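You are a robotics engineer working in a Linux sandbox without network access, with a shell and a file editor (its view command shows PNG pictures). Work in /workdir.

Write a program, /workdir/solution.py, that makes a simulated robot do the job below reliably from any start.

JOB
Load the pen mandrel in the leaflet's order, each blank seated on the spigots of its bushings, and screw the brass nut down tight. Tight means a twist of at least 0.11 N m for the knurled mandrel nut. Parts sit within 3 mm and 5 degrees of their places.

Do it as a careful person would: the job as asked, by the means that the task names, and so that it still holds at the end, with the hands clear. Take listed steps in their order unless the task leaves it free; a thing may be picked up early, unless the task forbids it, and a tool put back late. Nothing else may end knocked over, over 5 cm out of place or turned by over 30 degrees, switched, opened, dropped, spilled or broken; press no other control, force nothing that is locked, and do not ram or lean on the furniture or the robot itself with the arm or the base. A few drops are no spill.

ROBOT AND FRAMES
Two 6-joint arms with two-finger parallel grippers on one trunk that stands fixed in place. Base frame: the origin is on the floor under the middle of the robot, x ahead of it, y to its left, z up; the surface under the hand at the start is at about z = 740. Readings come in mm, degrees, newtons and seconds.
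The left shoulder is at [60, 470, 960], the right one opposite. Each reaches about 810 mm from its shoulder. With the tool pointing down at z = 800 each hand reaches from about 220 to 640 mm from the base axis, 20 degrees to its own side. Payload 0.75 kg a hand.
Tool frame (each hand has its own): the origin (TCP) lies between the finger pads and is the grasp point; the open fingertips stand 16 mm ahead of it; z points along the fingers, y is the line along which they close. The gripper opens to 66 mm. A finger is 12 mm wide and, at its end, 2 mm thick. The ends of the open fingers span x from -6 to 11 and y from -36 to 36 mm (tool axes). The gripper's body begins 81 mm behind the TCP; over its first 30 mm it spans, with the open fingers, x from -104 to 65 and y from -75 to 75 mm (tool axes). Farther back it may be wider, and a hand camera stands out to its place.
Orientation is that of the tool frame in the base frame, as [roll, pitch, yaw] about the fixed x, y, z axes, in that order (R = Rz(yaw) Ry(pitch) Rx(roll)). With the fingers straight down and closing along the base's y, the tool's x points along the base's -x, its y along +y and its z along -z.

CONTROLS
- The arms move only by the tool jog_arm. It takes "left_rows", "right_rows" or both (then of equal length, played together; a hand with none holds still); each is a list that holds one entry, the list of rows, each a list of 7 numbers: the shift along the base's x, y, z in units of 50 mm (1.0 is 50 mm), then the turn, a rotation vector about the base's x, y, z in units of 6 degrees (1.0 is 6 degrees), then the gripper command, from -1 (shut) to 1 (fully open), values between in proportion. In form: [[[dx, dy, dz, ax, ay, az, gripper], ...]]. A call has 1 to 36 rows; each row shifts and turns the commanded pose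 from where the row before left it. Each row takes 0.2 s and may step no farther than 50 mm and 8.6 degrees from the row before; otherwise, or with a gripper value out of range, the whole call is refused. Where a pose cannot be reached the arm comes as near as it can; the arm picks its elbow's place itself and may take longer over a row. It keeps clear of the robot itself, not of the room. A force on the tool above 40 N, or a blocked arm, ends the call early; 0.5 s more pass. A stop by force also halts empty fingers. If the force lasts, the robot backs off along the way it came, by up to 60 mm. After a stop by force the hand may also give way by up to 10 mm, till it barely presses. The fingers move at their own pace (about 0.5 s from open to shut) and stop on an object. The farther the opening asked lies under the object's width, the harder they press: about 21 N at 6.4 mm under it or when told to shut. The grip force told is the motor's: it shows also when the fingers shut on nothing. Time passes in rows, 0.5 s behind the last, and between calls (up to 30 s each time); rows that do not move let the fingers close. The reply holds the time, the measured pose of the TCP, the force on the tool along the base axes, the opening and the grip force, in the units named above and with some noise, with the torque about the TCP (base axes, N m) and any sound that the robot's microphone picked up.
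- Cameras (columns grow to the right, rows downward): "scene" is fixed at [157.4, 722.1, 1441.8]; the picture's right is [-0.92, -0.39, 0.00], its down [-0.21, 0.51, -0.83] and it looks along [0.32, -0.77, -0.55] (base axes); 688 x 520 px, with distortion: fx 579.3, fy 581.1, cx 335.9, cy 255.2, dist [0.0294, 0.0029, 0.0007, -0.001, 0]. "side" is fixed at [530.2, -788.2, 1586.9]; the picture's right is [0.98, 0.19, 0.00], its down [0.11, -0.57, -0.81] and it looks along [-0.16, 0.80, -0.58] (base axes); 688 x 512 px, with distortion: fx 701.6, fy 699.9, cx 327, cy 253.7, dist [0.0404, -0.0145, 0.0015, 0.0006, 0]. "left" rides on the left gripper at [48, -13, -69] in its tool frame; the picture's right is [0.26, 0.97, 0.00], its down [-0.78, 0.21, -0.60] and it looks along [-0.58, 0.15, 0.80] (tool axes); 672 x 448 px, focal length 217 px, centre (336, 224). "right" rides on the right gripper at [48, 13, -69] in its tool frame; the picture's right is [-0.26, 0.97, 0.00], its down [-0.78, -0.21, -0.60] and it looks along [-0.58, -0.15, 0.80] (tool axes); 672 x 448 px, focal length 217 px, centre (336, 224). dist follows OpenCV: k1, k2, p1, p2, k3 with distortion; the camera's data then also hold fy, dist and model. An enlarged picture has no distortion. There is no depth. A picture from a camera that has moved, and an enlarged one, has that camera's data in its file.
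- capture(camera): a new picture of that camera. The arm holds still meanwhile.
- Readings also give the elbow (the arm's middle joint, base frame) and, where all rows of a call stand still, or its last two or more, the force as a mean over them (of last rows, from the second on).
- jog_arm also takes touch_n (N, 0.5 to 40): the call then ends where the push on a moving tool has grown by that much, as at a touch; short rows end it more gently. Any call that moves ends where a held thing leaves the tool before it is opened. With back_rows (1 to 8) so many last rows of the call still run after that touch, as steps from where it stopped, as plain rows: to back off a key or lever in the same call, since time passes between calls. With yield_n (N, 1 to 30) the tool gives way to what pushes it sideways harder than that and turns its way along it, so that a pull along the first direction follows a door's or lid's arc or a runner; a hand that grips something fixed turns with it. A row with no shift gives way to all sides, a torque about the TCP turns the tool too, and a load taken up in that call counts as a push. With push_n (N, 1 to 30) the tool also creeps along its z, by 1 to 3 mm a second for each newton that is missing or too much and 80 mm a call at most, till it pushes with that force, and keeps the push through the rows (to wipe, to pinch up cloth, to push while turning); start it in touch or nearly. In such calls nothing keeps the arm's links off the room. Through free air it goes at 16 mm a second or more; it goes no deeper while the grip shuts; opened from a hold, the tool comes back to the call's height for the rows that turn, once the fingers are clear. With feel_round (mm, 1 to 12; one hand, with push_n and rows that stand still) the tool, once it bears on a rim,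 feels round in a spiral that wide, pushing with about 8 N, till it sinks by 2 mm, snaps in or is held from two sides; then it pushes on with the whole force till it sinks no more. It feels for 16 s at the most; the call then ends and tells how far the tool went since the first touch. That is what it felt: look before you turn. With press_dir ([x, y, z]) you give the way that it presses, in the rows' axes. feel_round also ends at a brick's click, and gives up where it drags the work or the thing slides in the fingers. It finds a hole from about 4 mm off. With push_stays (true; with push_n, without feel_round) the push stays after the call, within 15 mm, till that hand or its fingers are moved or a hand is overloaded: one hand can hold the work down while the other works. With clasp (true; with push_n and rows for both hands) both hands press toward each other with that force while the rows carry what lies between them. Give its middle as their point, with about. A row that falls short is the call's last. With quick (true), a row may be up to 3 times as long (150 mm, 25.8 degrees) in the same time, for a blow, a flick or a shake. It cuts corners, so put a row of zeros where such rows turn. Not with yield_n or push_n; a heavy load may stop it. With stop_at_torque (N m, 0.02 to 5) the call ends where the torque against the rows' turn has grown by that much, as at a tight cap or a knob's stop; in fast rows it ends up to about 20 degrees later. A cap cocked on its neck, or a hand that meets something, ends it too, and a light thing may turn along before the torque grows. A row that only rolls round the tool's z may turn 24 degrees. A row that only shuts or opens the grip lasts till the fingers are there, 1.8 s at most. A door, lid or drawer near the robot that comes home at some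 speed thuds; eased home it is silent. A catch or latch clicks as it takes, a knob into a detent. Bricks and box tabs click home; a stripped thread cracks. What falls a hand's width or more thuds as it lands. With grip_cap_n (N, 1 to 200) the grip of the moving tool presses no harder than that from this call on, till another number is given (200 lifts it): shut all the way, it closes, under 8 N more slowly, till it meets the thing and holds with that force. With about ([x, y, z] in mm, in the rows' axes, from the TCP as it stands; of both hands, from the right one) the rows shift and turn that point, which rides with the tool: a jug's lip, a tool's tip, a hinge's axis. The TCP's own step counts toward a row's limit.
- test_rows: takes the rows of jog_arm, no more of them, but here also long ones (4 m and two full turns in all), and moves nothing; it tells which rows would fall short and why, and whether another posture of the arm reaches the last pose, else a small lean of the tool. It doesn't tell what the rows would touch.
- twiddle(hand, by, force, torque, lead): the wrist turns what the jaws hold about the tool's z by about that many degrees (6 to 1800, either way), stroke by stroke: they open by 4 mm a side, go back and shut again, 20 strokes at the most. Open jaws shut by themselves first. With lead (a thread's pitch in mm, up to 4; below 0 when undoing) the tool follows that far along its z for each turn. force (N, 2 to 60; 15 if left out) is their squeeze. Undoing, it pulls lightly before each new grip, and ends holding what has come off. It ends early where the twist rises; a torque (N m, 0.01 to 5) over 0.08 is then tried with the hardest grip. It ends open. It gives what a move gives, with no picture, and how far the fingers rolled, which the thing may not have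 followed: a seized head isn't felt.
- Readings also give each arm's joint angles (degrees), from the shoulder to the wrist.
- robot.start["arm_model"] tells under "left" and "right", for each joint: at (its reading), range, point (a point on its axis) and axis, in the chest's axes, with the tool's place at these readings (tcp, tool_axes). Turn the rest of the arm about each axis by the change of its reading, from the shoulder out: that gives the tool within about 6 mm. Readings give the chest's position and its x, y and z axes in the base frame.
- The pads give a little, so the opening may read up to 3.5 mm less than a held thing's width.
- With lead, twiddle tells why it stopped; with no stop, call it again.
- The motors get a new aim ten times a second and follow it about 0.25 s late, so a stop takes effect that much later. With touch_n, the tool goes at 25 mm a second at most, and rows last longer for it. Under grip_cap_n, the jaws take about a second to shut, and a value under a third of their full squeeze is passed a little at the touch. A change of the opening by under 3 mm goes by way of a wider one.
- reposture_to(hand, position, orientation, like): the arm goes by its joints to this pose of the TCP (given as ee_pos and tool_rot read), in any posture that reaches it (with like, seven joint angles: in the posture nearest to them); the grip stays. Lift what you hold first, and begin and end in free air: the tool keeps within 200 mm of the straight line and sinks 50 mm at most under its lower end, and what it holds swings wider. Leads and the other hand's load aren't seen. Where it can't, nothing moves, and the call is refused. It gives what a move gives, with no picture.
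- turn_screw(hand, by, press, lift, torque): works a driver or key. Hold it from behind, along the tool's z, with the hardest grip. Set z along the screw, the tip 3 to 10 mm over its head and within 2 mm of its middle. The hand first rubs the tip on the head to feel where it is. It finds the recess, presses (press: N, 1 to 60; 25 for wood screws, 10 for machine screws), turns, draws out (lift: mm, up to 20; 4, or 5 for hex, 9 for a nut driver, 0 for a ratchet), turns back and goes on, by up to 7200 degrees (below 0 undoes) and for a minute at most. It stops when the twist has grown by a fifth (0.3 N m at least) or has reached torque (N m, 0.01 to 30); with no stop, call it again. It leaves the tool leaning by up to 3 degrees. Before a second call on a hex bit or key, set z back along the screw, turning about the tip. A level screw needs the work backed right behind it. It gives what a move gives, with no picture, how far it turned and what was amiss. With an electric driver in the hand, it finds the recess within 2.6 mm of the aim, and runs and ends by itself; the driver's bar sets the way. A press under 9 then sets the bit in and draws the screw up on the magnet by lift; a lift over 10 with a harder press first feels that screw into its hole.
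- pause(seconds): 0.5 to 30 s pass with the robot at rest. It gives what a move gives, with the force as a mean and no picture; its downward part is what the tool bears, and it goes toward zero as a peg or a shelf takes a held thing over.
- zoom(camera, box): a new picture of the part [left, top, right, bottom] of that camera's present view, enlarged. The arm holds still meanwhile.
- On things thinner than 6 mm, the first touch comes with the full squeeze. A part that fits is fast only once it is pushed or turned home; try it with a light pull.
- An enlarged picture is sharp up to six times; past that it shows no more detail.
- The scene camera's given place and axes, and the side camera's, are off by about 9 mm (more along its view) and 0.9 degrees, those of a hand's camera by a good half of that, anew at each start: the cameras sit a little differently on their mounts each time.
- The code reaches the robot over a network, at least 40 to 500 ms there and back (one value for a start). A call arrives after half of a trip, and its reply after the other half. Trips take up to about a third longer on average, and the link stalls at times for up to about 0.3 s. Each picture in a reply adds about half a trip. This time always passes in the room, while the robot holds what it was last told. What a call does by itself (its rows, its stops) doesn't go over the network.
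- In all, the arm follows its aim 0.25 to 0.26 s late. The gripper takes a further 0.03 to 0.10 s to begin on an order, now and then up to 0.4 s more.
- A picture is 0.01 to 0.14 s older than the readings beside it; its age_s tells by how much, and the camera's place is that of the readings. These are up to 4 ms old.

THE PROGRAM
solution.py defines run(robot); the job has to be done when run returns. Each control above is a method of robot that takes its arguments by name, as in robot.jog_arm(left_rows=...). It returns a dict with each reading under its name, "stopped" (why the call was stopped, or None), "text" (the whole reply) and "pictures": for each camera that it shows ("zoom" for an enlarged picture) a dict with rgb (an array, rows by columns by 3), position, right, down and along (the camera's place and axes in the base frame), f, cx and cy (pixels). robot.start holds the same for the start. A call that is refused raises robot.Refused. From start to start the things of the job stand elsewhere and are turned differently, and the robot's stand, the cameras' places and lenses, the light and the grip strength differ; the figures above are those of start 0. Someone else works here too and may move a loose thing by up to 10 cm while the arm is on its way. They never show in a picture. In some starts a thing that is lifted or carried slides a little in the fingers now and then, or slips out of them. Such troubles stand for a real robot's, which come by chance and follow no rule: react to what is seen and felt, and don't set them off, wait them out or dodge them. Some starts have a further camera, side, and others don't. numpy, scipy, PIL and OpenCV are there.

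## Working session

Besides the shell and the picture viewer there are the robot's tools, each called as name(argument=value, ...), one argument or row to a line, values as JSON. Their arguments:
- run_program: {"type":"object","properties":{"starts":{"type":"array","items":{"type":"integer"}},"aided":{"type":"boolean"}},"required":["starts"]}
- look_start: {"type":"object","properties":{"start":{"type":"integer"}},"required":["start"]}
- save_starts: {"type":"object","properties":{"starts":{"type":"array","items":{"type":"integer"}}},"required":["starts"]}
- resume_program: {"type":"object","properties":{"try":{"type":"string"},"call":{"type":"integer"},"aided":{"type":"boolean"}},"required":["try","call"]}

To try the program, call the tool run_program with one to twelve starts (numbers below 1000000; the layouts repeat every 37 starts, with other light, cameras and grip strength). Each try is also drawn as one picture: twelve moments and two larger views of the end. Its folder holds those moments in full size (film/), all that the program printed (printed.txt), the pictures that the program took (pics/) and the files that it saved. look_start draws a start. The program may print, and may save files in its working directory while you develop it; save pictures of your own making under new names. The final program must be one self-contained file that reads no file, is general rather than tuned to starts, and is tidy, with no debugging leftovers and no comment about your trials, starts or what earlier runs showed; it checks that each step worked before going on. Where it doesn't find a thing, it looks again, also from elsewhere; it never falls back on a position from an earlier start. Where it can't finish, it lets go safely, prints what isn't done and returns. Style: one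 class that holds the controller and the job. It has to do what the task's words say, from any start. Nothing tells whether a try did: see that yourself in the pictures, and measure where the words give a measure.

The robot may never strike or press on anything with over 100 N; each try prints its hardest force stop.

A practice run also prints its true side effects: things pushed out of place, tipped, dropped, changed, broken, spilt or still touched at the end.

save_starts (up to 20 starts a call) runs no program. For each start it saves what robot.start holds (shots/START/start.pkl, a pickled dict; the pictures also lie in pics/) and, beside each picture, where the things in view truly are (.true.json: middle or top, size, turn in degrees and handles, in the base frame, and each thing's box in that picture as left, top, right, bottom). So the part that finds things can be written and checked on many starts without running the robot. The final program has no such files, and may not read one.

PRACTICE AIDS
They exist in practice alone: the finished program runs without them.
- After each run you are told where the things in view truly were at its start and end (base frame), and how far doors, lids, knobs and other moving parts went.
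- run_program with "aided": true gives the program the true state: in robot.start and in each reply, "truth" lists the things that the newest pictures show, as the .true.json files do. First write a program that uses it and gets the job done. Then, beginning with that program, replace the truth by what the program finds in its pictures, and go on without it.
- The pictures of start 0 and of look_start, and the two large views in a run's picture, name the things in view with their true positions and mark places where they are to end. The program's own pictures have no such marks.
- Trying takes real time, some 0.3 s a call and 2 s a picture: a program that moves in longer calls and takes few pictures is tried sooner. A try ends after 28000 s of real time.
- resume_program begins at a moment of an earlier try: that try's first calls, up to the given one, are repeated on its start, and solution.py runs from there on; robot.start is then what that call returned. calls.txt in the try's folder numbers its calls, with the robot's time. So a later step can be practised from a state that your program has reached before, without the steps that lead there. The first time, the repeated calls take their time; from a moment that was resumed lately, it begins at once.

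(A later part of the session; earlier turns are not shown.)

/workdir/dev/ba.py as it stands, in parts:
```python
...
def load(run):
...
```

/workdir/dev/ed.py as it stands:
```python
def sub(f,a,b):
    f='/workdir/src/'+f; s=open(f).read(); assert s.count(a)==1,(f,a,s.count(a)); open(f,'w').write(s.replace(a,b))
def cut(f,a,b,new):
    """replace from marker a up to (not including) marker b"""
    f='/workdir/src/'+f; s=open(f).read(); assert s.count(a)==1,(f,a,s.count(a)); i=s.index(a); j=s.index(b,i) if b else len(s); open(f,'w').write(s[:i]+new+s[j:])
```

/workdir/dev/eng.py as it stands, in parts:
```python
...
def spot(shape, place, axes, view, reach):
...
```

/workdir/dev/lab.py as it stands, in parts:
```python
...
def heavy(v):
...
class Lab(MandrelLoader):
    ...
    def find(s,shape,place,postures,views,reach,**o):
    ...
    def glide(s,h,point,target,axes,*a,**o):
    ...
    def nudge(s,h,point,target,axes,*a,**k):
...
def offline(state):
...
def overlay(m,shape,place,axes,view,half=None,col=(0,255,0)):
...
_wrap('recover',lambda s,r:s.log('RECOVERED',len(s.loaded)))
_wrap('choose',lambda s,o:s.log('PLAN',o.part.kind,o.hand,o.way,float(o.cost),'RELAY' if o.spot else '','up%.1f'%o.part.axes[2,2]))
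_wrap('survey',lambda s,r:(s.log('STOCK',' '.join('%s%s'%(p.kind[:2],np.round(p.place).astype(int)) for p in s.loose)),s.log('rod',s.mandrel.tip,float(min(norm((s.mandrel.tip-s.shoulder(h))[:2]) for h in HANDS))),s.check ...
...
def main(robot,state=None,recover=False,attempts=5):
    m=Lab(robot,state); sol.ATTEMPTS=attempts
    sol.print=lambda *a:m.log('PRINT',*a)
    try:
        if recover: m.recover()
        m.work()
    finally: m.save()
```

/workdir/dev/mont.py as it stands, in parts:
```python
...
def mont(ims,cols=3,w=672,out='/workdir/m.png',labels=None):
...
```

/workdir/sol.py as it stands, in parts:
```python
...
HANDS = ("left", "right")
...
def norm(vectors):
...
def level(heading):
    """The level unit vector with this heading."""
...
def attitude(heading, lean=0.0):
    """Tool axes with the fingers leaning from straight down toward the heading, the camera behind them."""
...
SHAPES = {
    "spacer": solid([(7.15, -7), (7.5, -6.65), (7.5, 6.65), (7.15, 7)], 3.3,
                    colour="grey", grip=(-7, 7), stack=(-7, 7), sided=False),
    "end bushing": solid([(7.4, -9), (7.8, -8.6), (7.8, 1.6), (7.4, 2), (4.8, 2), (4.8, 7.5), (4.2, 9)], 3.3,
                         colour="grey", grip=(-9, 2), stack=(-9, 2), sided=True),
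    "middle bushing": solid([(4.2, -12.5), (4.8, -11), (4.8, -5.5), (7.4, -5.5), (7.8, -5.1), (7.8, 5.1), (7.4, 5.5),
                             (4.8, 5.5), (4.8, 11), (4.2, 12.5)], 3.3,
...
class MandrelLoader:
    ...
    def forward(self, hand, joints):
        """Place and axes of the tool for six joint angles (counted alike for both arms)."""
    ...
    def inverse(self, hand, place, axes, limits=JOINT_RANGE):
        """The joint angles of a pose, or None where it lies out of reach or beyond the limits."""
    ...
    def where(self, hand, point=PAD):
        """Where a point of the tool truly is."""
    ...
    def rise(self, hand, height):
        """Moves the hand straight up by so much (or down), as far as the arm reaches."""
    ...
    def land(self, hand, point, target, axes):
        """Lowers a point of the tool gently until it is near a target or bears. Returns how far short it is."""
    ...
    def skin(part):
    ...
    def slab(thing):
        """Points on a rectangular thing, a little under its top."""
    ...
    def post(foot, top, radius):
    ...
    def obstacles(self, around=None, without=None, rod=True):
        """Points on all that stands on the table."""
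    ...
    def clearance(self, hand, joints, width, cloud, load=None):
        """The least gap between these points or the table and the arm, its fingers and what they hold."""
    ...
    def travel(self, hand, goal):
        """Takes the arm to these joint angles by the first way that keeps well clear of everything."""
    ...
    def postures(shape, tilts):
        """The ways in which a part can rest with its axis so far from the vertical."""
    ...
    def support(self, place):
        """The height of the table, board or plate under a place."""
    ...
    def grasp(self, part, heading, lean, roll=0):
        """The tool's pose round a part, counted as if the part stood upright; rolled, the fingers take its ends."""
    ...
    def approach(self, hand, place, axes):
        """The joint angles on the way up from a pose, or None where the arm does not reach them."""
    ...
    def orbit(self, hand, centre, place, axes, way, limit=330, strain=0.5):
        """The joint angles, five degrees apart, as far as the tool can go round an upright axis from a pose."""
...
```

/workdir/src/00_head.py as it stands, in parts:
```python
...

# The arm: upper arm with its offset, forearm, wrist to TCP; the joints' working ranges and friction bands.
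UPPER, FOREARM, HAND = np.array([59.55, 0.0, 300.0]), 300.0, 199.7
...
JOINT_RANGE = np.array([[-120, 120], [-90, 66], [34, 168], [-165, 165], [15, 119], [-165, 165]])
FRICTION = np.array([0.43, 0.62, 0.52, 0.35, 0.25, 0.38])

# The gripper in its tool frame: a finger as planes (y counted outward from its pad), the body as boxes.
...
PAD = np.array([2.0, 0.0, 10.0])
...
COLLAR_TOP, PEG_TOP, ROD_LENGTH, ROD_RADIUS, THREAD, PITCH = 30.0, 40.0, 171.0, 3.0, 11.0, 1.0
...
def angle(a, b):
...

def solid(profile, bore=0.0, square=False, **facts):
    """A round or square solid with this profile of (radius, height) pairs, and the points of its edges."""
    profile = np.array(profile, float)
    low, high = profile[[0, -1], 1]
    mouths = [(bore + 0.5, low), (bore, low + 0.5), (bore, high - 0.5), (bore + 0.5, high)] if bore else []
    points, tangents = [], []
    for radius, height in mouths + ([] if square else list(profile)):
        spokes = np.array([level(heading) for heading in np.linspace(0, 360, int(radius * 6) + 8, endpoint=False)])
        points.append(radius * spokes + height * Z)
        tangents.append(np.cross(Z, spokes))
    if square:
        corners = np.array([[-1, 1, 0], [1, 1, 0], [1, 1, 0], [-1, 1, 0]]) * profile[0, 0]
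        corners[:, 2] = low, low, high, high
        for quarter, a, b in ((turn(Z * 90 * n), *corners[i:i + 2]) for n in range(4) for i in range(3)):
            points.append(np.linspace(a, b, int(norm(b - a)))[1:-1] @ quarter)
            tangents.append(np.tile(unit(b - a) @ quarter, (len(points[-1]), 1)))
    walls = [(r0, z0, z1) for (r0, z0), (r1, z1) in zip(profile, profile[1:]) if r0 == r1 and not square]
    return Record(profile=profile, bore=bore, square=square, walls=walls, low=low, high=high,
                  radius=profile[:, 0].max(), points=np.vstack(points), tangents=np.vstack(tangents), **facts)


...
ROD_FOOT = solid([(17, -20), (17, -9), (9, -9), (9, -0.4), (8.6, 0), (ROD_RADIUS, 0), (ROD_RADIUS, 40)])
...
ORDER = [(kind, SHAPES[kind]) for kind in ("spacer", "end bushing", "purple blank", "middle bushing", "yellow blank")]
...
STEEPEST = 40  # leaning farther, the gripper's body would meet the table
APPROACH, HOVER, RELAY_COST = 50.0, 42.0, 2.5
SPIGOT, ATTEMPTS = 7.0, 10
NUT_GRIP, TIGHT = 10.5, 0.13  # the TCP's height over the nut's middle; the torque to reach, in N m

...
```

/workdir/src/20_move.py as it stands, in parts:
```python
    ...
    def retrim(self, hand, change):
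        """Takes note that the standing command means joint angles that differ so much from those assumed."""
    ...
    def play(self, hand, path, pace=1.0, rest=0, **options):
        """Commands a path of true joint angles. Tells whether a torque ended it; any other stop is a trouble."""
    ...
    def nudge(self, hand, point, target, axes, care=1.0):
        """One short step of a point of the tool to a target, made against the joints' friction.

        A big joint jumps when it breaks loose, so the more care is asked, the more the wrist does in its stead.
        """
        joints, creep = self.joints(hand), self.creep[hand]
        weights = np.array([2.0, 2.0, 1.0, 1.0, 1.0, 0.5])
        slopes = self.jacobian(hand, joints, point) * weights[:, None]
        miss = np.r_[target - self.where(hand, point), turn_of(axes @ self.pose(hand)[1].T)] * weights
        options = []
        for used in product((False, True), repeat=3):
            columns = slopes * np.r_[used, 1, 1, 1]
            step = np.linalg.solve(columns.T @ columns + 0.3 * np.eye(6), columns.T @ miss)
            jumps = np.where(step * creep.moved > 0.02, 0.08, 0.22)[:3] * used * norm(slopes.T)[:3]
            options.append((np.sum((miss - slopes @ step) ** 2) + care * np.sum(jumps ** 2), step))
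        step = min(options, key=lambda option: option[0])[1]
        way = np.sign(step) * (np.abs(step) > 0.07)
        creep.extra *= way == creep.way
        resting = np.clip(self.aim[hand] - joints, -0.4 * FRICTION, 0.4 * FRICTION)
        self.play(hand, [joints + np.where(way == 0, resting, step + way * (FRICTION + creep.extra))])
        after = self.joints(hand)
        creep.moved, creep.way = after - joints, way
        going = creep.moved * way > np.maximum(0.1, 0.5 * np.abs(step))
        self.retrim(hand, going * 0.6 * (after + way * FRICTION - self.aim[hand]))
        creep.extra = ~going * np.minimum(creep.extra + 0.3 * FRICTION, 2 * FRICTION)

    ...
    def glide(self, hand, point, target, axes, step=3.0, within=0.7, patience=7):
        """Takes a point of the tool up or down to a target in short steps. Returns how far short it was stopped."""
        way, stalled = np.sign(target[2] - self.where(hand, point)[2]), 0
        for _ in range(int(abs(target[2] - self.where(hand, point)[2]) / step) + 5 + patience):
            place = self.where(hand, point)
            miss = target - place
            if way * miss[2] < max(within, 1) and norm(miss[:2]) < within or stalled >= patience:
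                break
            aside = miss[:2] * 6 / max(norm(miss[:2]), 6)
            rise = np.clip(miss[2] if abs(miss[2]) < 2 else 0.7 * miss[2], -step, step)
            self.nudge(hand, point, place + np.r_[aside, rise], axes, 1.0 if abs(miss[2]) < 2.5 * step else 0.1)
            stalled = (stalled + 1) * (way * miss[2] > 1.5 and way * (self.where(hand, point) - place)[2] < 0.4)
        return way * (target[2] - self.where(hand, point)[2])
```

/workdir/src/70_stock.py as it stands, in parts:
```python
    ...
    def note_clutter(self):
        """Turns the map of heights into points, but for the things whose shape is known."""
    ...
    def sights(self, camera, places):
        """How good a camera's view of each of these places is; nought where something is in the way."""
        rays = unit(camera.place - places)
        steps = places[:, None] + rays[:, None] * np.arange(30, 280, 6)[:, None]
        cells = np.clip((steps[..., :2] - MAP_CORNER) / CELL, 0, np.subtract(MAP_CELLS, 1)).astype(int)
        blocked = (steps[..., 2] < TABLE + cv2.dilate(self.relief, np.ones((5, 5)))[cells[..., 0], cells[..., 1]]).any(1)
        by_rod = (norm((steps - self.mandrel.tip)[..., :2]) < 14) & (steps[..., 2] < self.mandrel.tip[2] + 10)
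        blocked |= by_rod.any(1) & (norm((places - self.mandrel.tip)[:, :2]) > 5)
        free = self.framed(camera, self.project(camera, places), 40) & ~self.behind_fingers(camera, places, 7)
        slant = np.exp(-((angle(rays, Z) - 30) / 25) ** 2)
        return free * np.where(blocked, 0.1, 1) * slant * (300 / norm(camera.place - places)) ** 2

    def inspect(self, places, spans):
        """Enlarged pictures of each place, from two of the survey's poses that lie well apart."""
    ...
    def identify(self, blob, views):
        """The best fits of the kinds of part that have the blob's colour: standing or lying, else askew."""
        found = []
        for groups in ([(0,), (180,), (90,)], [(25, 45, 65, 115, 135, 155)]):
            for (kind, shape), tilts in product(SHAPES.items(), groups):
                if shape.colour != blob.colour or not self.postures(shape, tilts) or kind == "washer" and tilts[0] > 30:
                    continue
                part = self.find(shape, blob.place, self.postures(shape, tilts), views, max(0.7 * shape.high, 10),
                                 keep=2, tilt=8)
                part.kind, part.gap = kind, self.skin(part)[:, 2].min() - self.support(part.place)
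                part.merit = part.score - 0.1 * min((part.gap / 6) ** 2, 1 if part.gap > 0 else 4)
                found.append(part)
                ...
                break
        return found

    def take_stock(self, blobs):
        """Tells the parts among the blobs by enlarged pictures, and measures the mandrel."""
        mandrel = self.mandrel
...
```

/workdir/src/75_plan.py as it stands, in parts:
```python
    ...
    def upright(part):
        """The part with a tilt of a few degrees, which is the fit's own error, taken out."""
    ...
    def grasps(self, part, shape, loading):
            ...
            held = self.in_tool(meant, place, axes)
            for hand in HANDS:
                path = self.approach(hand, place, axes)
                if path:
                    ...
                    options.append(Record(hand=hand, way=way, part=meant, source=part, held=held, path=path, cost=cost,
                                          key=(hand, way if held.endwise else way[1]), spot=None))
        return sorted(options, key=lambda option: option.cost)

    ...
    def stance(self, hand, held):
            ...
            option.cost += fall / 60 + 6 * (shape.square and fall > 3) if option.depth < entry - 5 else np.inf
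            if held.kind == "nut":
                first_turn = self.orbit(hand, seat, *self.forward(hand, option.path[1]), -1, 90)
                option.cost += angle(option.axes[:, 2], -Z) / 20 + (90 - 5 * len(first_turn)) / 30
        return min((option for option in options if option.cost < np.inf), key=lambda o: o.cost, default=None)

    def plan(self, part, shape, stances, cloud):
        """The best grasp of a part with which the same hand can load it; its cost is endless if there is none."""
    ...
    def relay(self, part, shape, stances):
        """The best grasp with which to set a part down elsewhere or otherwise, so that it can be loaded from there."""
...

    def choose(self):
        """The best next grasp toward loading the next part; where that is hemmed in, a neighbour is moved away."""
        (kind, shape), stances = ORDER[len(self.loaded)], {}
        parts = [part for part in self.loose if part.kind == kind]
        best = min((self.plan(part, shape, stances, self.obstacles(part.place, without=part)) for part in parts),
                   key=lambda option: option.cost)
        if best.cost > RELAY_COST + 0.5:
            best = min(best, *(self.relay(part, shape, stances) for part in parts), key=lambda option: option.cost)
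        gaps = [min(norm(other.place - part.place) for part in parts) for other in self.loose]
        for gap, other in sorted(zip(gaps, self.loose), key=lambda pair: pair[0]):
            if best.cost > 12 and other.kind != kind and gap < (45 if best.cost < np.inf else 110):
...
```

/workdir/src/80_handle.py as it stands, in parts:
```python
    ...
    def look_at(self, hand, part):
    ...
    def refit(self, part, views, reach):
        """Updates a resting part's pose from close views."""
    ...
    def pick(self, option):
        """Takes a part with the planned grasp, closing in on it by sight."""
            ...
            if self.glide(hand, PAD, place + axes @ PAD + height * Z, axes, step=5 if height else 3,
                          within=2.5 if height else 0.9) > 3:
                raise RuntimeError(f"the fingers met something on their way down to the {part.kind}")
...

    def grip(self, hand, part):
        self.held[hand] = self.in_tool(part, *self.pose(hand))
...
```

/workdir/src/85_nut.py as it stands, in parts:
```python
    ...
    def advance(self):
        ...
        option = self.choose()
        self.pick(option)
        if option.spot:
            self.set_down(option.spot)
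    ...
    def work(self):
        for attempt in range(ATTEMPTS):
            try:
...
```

View /workdir/m.png

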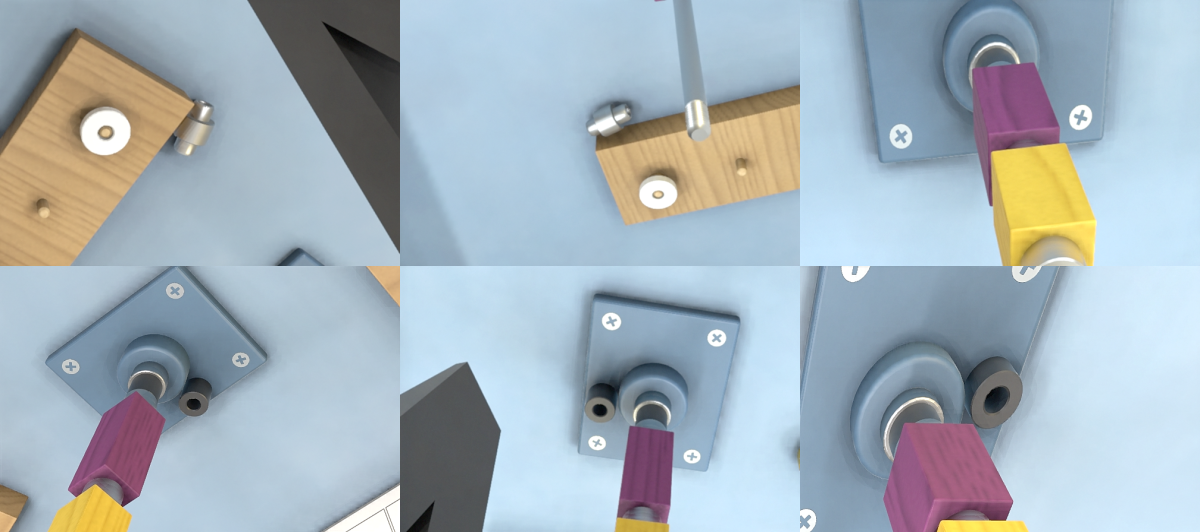

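```bash
cd /workdir/dev; cat > t43.py <<'E'
from lab import *
from mont import mont
m=offline('/workdir/runs/037_start47/state_t695.pkl'); ims=[]
V,T,I=pickle.load(open('/workdir/runs/037_start47/views.pkl','rb'))
b,vs=[x for x in I if norm(x[0].place[:2]-(348,-14))<8][-1]; vs=[heavy(v) for v in vs]; sh=SHAPES['middle bushing']
for v in vs:
    f=m.find(sh,b.place,m.postures(sh,[90]),[v],10,keep=4,tilt=8); print(f.place,f.score,f.axes[:,2]*10); ims.append(overlay(m,sh,f.place,f.axes,v,90))
for keep,peaks in((2,1),(4,1),(4,2),(8,3)):
    f=m.find(sh,b.place,m.postures(sh,[90]),vs,10,keep=keep,peaks=peaks,tilt=8); print(keep,peaks,f.place,f.score,f.axes[:,2]*10)
ims+=[overlay(m,sh,f.place,f.axes,v,90) for v in vs]
mont(ims,4,300)
E
python3 t43.py
```

```text
[345.9 -11.8 767.3] 0.18025092866810397 [-1.4  9.7  1.8]
[353.4  -0.8 762. ] 0.2913429666721046 [9.2 3.4 1.6]
2 1 [349.3 -13.4 745.9] 0.3240872863954589 [ 9.4  3.4 -0. ]
4 1 [349.3 -13.4 745.9] 0.3240872863954589 [ 9.4  3.4 -0. ]
4 2 [349.3 -13.4 745.9] 0.3240872863954589 [ 9.4  3.4 -0. ]
8 3 [349.3 -13.4 745.9] 0.3240872863954589 [ 9.4  3.4 -0. ]
```

View /workdir/m.png

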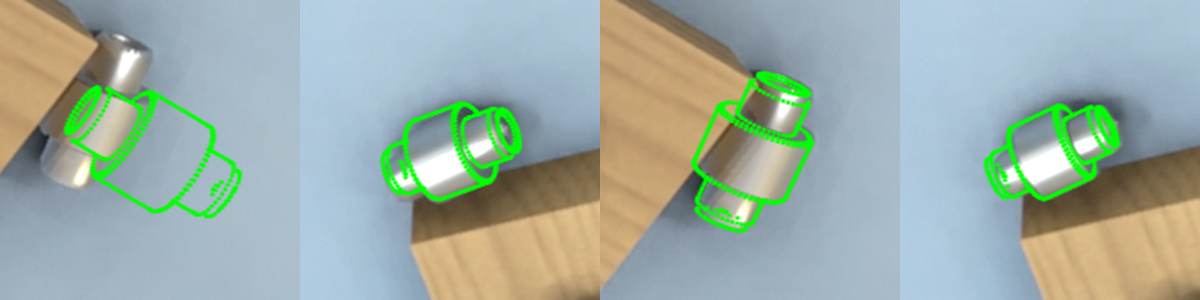

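```bash
cd /workdir/dev; python3 - <<'E'
from ed import *
# friction
sub('00_head.py','''FRICTION = np.array([0.43, 0.62, 0.52, 0.35, 0.25, 0.38])
''','''FRICTION, SLIDING = np.array([[0.43, 0.62, 0.52, 0.35, 0.25, 0.38], [0.38, 0.6, 0.44, 0.22, 0.15, 0.24]])
''')
sub('00_head.py',"the joints' working ranges and friction bands.","the joints' ranges; their friction at rest and moving.")
sub('20_move.py','''        self.play(hand, [joints + np.where(way == 0, resting, step + way * (FRICTION + creep.extra))])
''','''        lead = way * (np.maximum(np.abs(step) + SLIDING, FRICTION) + creep.extra)
        self.play(hand, [joints + np.where(way == 0, resting, lead)])
''')
sub('20_move.py','''        self.retrim(hand, going * 0.6 * (after + way * FRICTION - self.aim[hand]))
''','''        straining = norm(self.reading[hand + "_ft_force"]) > 20
        self.retrim(hand, -0.3 * self.trim[hand] if straining else going * 0.6 * (after + way * SLIDING - self.aim[hand]))
''')
sub('20_move.py','''            if way * miss[2] < max(within, 1) and norm(miss[:2]) < within or stalled >= patience:
                break
''','''            there = way * miss[2] < max(within, 1)
            if there and norm(miss[:2]) < within or stalled >= patience:
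                break
            within += 0.1 * there
''')
sub('80_handle.py','''                          within=2.5 if height else 0.9) > 3:''','''                          within=2.5 if height else 1.2) > 5.5:''')
# leans
sub('75_plan.py','''            if held.kind == "nut":
                first_turn = self.orbit(hand, seat, *self.forward(hand, option.path[1]), -1, 90)
                option.cost += angle(option.axes[:, 2], -Z) / 20 + (90 - 5 * len(first_turn)) / 30
''','''            option.cost += max(angle(option.axes[:, 2], -Z) - 50 * (held.kind != "nut"), 0) / 20
            if held.kind == "nut":
                option.cost += 3 - len(self.orbit(hand, seat, *self.forward(hand, option.path[1]), -1, 90)) / 6
''')
cut('75_plan.py','    def choose(self)','        parts = [part for part in self.loose if part.kind == kind]','''    def choose(self):
        """The best next grasp toward loading the next part.

        What stands close to the rod is moved away before the stack hems it in, and so is a neighbour in the way.
        """
        (kind, shape), stances = ORDER[len(self.loaded)], {}
        for part in self.loose:
            if norm((part.place - self.mandrel.tip)[:2]) < 40 and (best := self.relay(part, part.shape, {})).cost < np.inf:
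                return best
''')
# stock
sub('70_stock.py','[..., :2]) < 14)','[..., :2]) < (20 if self.loaded else 14))')
sub('70_stock.py','''                part.merit = part.score''','''                part.clear = blob.strength > 0.58
                part.merit = part.score''')
cut('70_stock.py','    def take_stock(self',None,'''    def examine(self, blobs):
        """What each blob may be by its enlarged pictures, the likeliest first. Measures the mandrel on the way."""
        mandrel = self.mandrel
        views = self.inspect(np.array([blob.place for blob in blobs] + [mandrel.collar] * (not mandrel.seen)),
                             [50 if blob.colour == "grey" else 80 for blob in blobs] + [60])
        if not mandrel.seen:
            foot = self.find(ROD_FOOT, mandrel.collar, [UPRIGHT], views[-1], 10)
            mandrel.collar, mandrel.tip, mandrel.seen = foot.place, foot.place + ROD_LENGTH * Z, True
        return [sorted(self.identify(blob, views.pop(0)), key=lambda part: -part.merit) for blob in blobs]

    def take_stock(self, blobs):
        """Tells the parts among the clearest blobs; if some are missing, goes on to fainter ones and poorer fits."""
        mandrel = self.mandrel
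        screws = mandrel.place + np.array(list(product((-25, 25), (-35, 35), [0]))) @ mandrel.axes.T
        blobs = [blob for blob in blobs if norm((blob.place - mandrel.collar)[:2]) > 18
                 and norm((blob.place - screws)[:, :2]).min() > 5 and blob.place[0] < 690 and abs(blob.place[1]) < 440]
        missing, things = [kind for kind, _ in ORDER[len(self.loaded):]], []
        for batch, slack in ((blobs[:len(missing) + 2], 0), (blobs[len(missing) + 2:len(missing) + 10], 0.12)):
            if not missing:
                break
            things += self.examine(batch) if batch else []
            things = [fits for i, fits in enumerate(things) if all(
                norm(fits[0].place - other.place) > 9 for other in self.loose + [thing[0] for thing in things[:i]])]
            table = [[next((part for part in fits if part.kind == kind and part.merit > 0.38 - slack * part.clear), None)
                      for kind in missing] for fits in things]
            merits = np.array([[part.merit if part else 0 for part in row] for row in table]).reshape(-1, len(missing))
            for row, column in zip(*optimize.linear_sum_assignment(merits, maximize=True)):
                if table[row][column]:
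                    self.loose.append(self.upright(table[row][column]))
                    missing.remove(self.loose[-1].kind)
        self.note_clutter()

''')
E
cd ..; python3 build.py; python3 --version; cd dev; cat > t44.py <<'E'
from lab import *
for st in sys.argv[1:]:
    m=offline('/workdir/runs/%s.pkl'%st)
    for k in range(4):
        t=time.time(); o=m.choose(); print(st,'  ',o.part.kind,o.part.place,o.hand,o.way,'%.2f'%o.cost,o.opening,o.spot and (o.spot.part.place,o.spot.part.axes[:,2]),'%.1fs'%(time.time()-t))
        if not o.spot: break
        m.loose=[p for p in m.loose if p is not o.source]+[o.spot.part]
E
python3 t44.py 037_start45/state_s1 037_start71/state_p4 037_start47/state_t429 | cut -c1-200
```

```text
Python 3.13.15
037_start45/state_s1    spacer [347.6 -60.3 745.8] right (0, 40, 0) 2.52 31.0 None 9.9s
037_start71/state_p4    yellow blank [ 372.3 -189.3  748.8] right (0, 80, 0) 2.35 35.9 None 0.6s
037_start47/state_t429    middle bushing [365.5 192.3 744.2] left (240, 15, 0) 0.18 31.6 None 1.1s
```

```bash
cd /workdir/dev; cat > t45.py <<'E'
from lab import *
m=offline('/workdir/runs/037_start45/state_s1.pkl'); part=[p for p in m.loose if p.place[0]>400 and p.kind=='spacer'][0]
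print(part.place-m.mandrel.collar, m.mandrel.collar)
cloud=m.obstacles(without=part); rows=[]
parts={'rod':m.post(m.mandrel.collar,m.mandrel.tip,3),'slab':m.slab(m.mandrel),'foot':m.mandrel.collar+ROD_FOOT.points,'clut':m.clutter}
for hd in range(0,360,5):
  for lean in range(-50,55,5):
    for up in (0,3):
      p,R=m.grasp(part,hd,lean); p=p+up*Z
      for h in HANDS:
        path=m.approach(h,p,R)
        if path:
            g={k:[m.clearance(h,j,22,c) for j in path] for k,c in parts.items()}
            rows.append((min(min(x) for x in g.values()),h,hd,lean,up,max(map(m.strain,path)),' '.join('%s %s'%(k,np.round(x,1)) for k,x in g.items() if min(x)<5)))
rows.sort(key=lambda r:-r[0])
for r in rows[:14]: print('%.1f %s %d %d up%d s%.1f %s'%r)
E
python3 t45.py | cut -c1-200
```

```text
[ 25.2   7.3 -16.9] [393.7 -32.9 770.1]
-1.7 left 240 50 up0 s1.1 slab [ 4.  24.8 40. ] foot [-1.7  9.   8.9]
-1.7 left 60 -35 up3 s0.7 foot [-1.7 11.3  8.4]
-1.7 left 60 -40 up3 s0.7 foot [-1.7 11.3  8.1]
-1.7 left 240 40 up3 s0.7 rod [-1.6 -1.2  7.2] foot [-1.7 11.5  8.5]
-1.7 left 60 -45 up3 s0.9 foot [-1.7 11.1  7.6]
-1.7 left 60 -50 up3 s1.1 rod [-1.1  7.4  7. ] slab [-1.1 23.9 40. ] foot [-1.7 10.7  7.1] clut [-1.1 11.1 21.8]
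-1.7 left 240 45 up3 s0.8 foot [-1.7 11.4  8.1]
-1.8 left 240 50 up3 s1.0 foot [-1.8 11.   7.6]
-1.8 left 240 45 up0 s0.9 slab [ 3.9 24.4 40. ] foot [-1.8  9.2  9.2]
-1.8 left 65 -35 up3 s0.2 rod [3.8 3.6 3.6] foot [-1.8 10.4  6.8]
-1.8 left 245 50 up0 s0.4 slab [ 3.9 24.8 40. ] foot [-1.8  7.8  7.4]
-1.8 left 255 45 up3 s0.0 foot [-1.8  8.2  6.8]
-1.8 left 255 50 up3 s0.0 foot [-1.8  7.7  7.1]
-1.8 left 65 -40 up3 s0.2 foot [-1.8 10.2  6.5]
```

```bash
cd /workdir/dev; cat > t46.py <<'E'
from lab import *
m=offline('/workdir/runs/037_start45/state_%s.pkl'%sys.argv[1]); part=[p for p in m.loose if p.place[0]>400 and p.kind=='spacer'][0]
cloud=m.obstacles(part.place,without=part); rows=[]; skin=m.skin(part); low=skin[:,2].min()
side=cloud[(cloud[:,2]>low+3)&(cloud[:,2]<low+40)]; tree=spatial.KDTree(side[:,:2])
t0=time.time()
for way in range(0,360,15):
  d=level(way); room=[tree.query(skin[:,:2]+s*d[:2])[0].min() for s in(0,5,12,25)]
  if min(room[1:])<room[0]-0.5 and min(room)<3: continue
  back=((part.place-skin)@d).max()
  for off,lean in product((-30,-15,0,15,30),(40,25,-25,-40)):
    R=attitude(way+off+180*(lean<0),lean); tips=np.array(list(product((-3,7.5),(-4,4),[16])))@R.T
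    p=np.r_[part.place[:2],low+3]-d*(back+4+(tips@d).max())-Z*tips[:,2].min()-np.cross(Z,d)*(tips@np.cross(Z,d)).mean()
    for h in HANDS:
        path=[m.inverse(h,p+s,R) for s in(50*Z,0*Z,15*d,29*d)]
        if all(j is not None for j in path):
            g=[m.clearance(h,j,6,cloud) for j in path]
            rows.append((min(g),h,way,off,lean,max(map(m.strain,path)),room[-1],str(np.round(g,1))))
rows.sort(key=lambda r:-r[0]); print(time.time()-t0)
for r in rows[:12]: print('%.1f %s way %d off %d lean %d s%.1f room %.1f %s'%r)
E
python3 t46.py s1 | cut -c1-200;python3 t46.py t523 | cut -c1-200 | head -6
```

```text
2.2084479331970215
-0.6 right way 75 off 30 lean -40 s0.0 room 20.2 [10.1 -0.6  0.4 -0.6]
-1.6 left way 285 off -30 lean 40 s0.0 room 11.5 [16.3  4.7 -1.6 -0.4]
-2.7 right way 105 off 0 lean 40 s0.0 room 12.1 [ 8.  -0.3 -2.7 -2.7]
-2.7 left way 285 off 0 lean 40 s0.7 room 11.5 [ 8.9 -0.1 -2.7 -2.7]
-3.0 right way 60 off 30 lean 40 s0.1 room 23.0 [ 3.  -3.  -3.  -0.8]
-3.0 right way 60 off 30 lean -40 s0.1 room 23.0 [ 6.2 -3.  -3.  -1.8]
-3.0 right way 75 off 15 lean -40 s0.1 room 20.2 [ 8.1 -3.  -3.  -3. ]
-3.0 right way 75 off 30 lean 40 s0.0 room 20.2 [ 7.1 -2.5 -3.   2.7]
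-3.0 right way 75 off 30 lean -25 s0.0 room 20.2 [-3.  -3.  -3.  -0.9]
-3.0 right way 90 off 15 lean 40 s0.0 room 16.5 [ 7.9 -1.5 -3.   0.6]
-3.0 right way 90 off 15 lean -25 s0.0 room 16.5 [-3. -3. -3. -3.]
-3.0 right way 90 off 15 lean -40 s0.0 room 16.5 [13.3  2.6  0.2 -3. ]
1.7992353439331055
-3.0 right way 75 off 30 lean -40 s0.0 room 20.2 [ 3.3 -0.6 -3.  -3. ]
-3.0 right way 90 off 30 lean 40 s0.0 room 16.5 [ 6.9  0.1 -3.  -3. ]
-3.0 right way 90 off 30 lean -40 s0.0 room 16.5 [ 7.1  3.5 -1.4 -3. ]
-3.0 right way 105 off 15 lean 40 s0.0 room 12.1 [ 9.4  0.8 -3.  -3. ]
-3.0 right way 105 off 15 lean -40 s0.0 room 12.1 [ 9.5  4.7 -1.8 -3. ]
```

```bash
cd /workdir/dev; python3 - <<'E'
from ed import *
sub('00_head.py','APPROACH, HOVER, RELAY_COST = 50.0, 42.0, 2.5\nSPIGOT, ATTEMPTS = 7.0, 10\n','APPROACH, HOVER, DRAG, SPIGOT = 50.0, 42.0, 18.0, 7.0\nRELAY_COST, MOST_STEPS, MOST_TROUBLES = 2.5, 45, 12\n')
cut('75_plan.py','    def choose(self)',None,'''    def top(self, part):
        return np.r_[part.place[:2], self.skin(part)[:, 2].max()]

    def drag(self, part):
        """The best way to draw a hemmed-in part into the open, with the shut fingertips pressed on its top."""
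        cloud, best = self.obstacles(part.place, without=part), Record(cost=np.inf)
        beside = spatial.KDTree(cloud[cloud[:, 2] > self.support(part.place) + 3, :2])
        shift = max((DRAG * level(way) for way in range(0, 360, 15)),
                    key=lambda shift: beside.query(part.place[:2] + np.outer([0.3, 1], shift[:2]))[0].sum()
                    + 20 * (self.support(part.place + 1.3 * shift) == self.support(part.place)))
        for hand, heading, lean in product(HANDS, range(0, 360, 15), (-40, -25, 25, 40)):
            axes, point = attitude(heading, lean), PAD + [5 * np.sign(lean), 0, 6]
            paths = [self.approach(hand, self.top(part) + way - axes @ point, axes) for way in (0, shift)]
            if all(paths) and (gap := min(self.clearance(hand, q, 0, cloud) for q in paths[0] + paths[1])) > 1:
                option = Record(hand=hand, part=part, path=paths[0], axes=axes, point=point, shift=shift,
                                cost=14 + max(map(self.strain, paths[0])) + max(1 - gap / 10, 0) + (lean < 0))
                best = min(best, option, key=cost_of)
        return best

    def choose(self):
        """The best next move toward loading the next part.

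        What stands close to the rod is moved away before the stack hems it in, and so is a neighbour in the way.
        """
        for part in self.loose:
            if norm((part.place - self.mandrel.tip)[:2]) < 38:
                best = min(self.relay(part, part.shape, {}), self.drag(part), key=cost_of)
                if best.cost < np.inf:
                    return best
        (kind, shape), stances = ORDER[len(self.loaded)], {}
        parts = [part for part in self.loose if part.kind == kind]
        best = min((self.plan(part, shape, stances, self.obstacles(part.place, without=part)) for part in parts),
                   key=cost_of)
        if best.cost > RELAY_COST + 0.5:
            best = min(best, *(self.relay(part, shape, stances) for part in parts), key=cost_of)
        gaps = [min(norm(other.place - part.place) for part in parts) for other in self.loose]
        for gap, other in sorted(zip(gaps, self.loose), key=lambda pair: pair[0]):
            if best.cost > 12 and other.kind != kind and gap < (45 if best.cost < np.inf else 110):
                best = min(best, self.relay(other, other.shape, {}), key=cost_of)
        if best.cost == np.inf:
            best = min(map(self.drag, parts), key=cost_of)
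        if best.cost == np.inf:
            raise RuntimeError(f"the {kind} lies where neither hand can take it")
        return best

''')
sub('00_head.py','''def solid(profile''','''def cost_of(option):
    return option.cost


def solid(profile''')
sub('75_plan.py','key=(hand, way if held.endwise else way[1]), spot=None))','key=(hand, way if held.endwise else way[1]), spot=None, shift=None))')
sub('80_handle.py','''    def grip(self, hand, part):''','''    def draw_out(self, option):
        """Presses the shut fingertips on a part and draws it along."""
        hand, part, point, views = option.hand, option.part, option.point, []
        self.opening[hand] = 0
        self.travel(hand, option.path[-1])
        for height in (18, 4):
            views.append(self.look_at(hand, part))
            self.refit(part, views, 10)
            self.glide(hand, point, self.top(part) + height * Z, option.axes, step=4, within=1.2)
        self.land(hand, point, self.top(part) - 7 * Z, option.axes)
        start = self.where(hand, point) - 1.5 * Z
        for share in np.minimum(np.arange(1, 10) / 7, 1):
            self.nudge(hand, point, start + share * option.shift, option.axes, care=0.1)
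        self.rise(hand, APPROACH)
        part.place = part.place + option.shift
        self.refit(part, [self.look_at(hand, part)], 10)

    def grip(self, hand, part):''')
sub('85_nut.py','''        self.pick(option)
        if option.spot:''','''        if option.shift is not None:
            return self.draw_out(option)
        self.pick(option)
        if option.spot:''')
cut('85_nut.py','        for attempt in range(ATTEMPTS):','        for hand in HANDS:\n            try:','''        step, troubles = self.advance, 0
        for _ in range(MOST_STEPS):
            try:
                step()
                step = self.advance
            except Exception as trouble:
                print(f"Trouble: {trouble}.")
                step, troubles = self.recover, troubles + 1
            if len(self.loaded) == len(ORDER) or troubles == MOST_TROUBLES:
                break
''')
import re
for f in ('75_plan.py','85_nut.py'):
    p='/workdir/src/'+f; s=open(p).read(); s=s.replace('key=lambda option: option.cost)','key=cost_of)').replace('key=lambda o: o.cost','key=cost_of'); open(p,'w').write(s)
s=open('lab.py').read()
s=s.replace("sol.ATTEMPTS=attempts","sol.MOST_TROUBLES=attempts").replace("o.part.kind,o.hand,o.way,float(o.cost),'RELAY' if o.spot else ''","o.part.kind,o.hand,getattr(o,'way',o.shift),float(o.cost),'DRAG' if o.shift is not None else 'RELAY' if o.spot else ''")
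open('lab.py','w').write(s)
s=open('t44.py').read()
s=s.replace("o=m.choose(); print","o=m.choose()\n        if o.shift is not None: print('DRAG',o.part.kind,o.hand,o.shift,o.axes[:,2]*10,o.point,o.cost); o.part.place=o.part.place+o.shift; continue\n        print")
open('t44.py','w').write(s)
E
cd ..; python3 build.py; cd dev; python3 t44.py 037_start45/state_s1 037_start45/state_t523 | cut -c1-200
```

```text
DRAG spacer left [ 4.7 17.4  0. ] [-3.2 -5.6 -7.7] [-3.  0. 16.] 16.097696864603805
037_start45/state_s1    spacer [423.6  -8.3 753.2] left (255, 40, 0) 2.43 31.0 None 4.2s
DRAG spacer left [ 4.7 17.4  0. ] [-3.2 -5.6 -7.7] [-3.  0. 16.] 16.450940966082953
037_start45/state_t523    spacer [423.6  -8.3 753.2] left (240, 40, 0) 4.67 31.0 (array([270., -90., 747.]), array([0., 0., 1.])) 8.9s
037_start45/state_t523    spacer [270. -90. 747.] right (135, 15, 0) 0.07 31.0 None 0.6s
```

```bash
cd /workdir; cat > solution.py <<'E'
import sys; sys.path[:0]=['/workdir','/workdir/dev']
def run(robot):
    import lab; lab.main(robot, attempts=5)
E
python3 -c "import sol"
```

```text
(no output)
```

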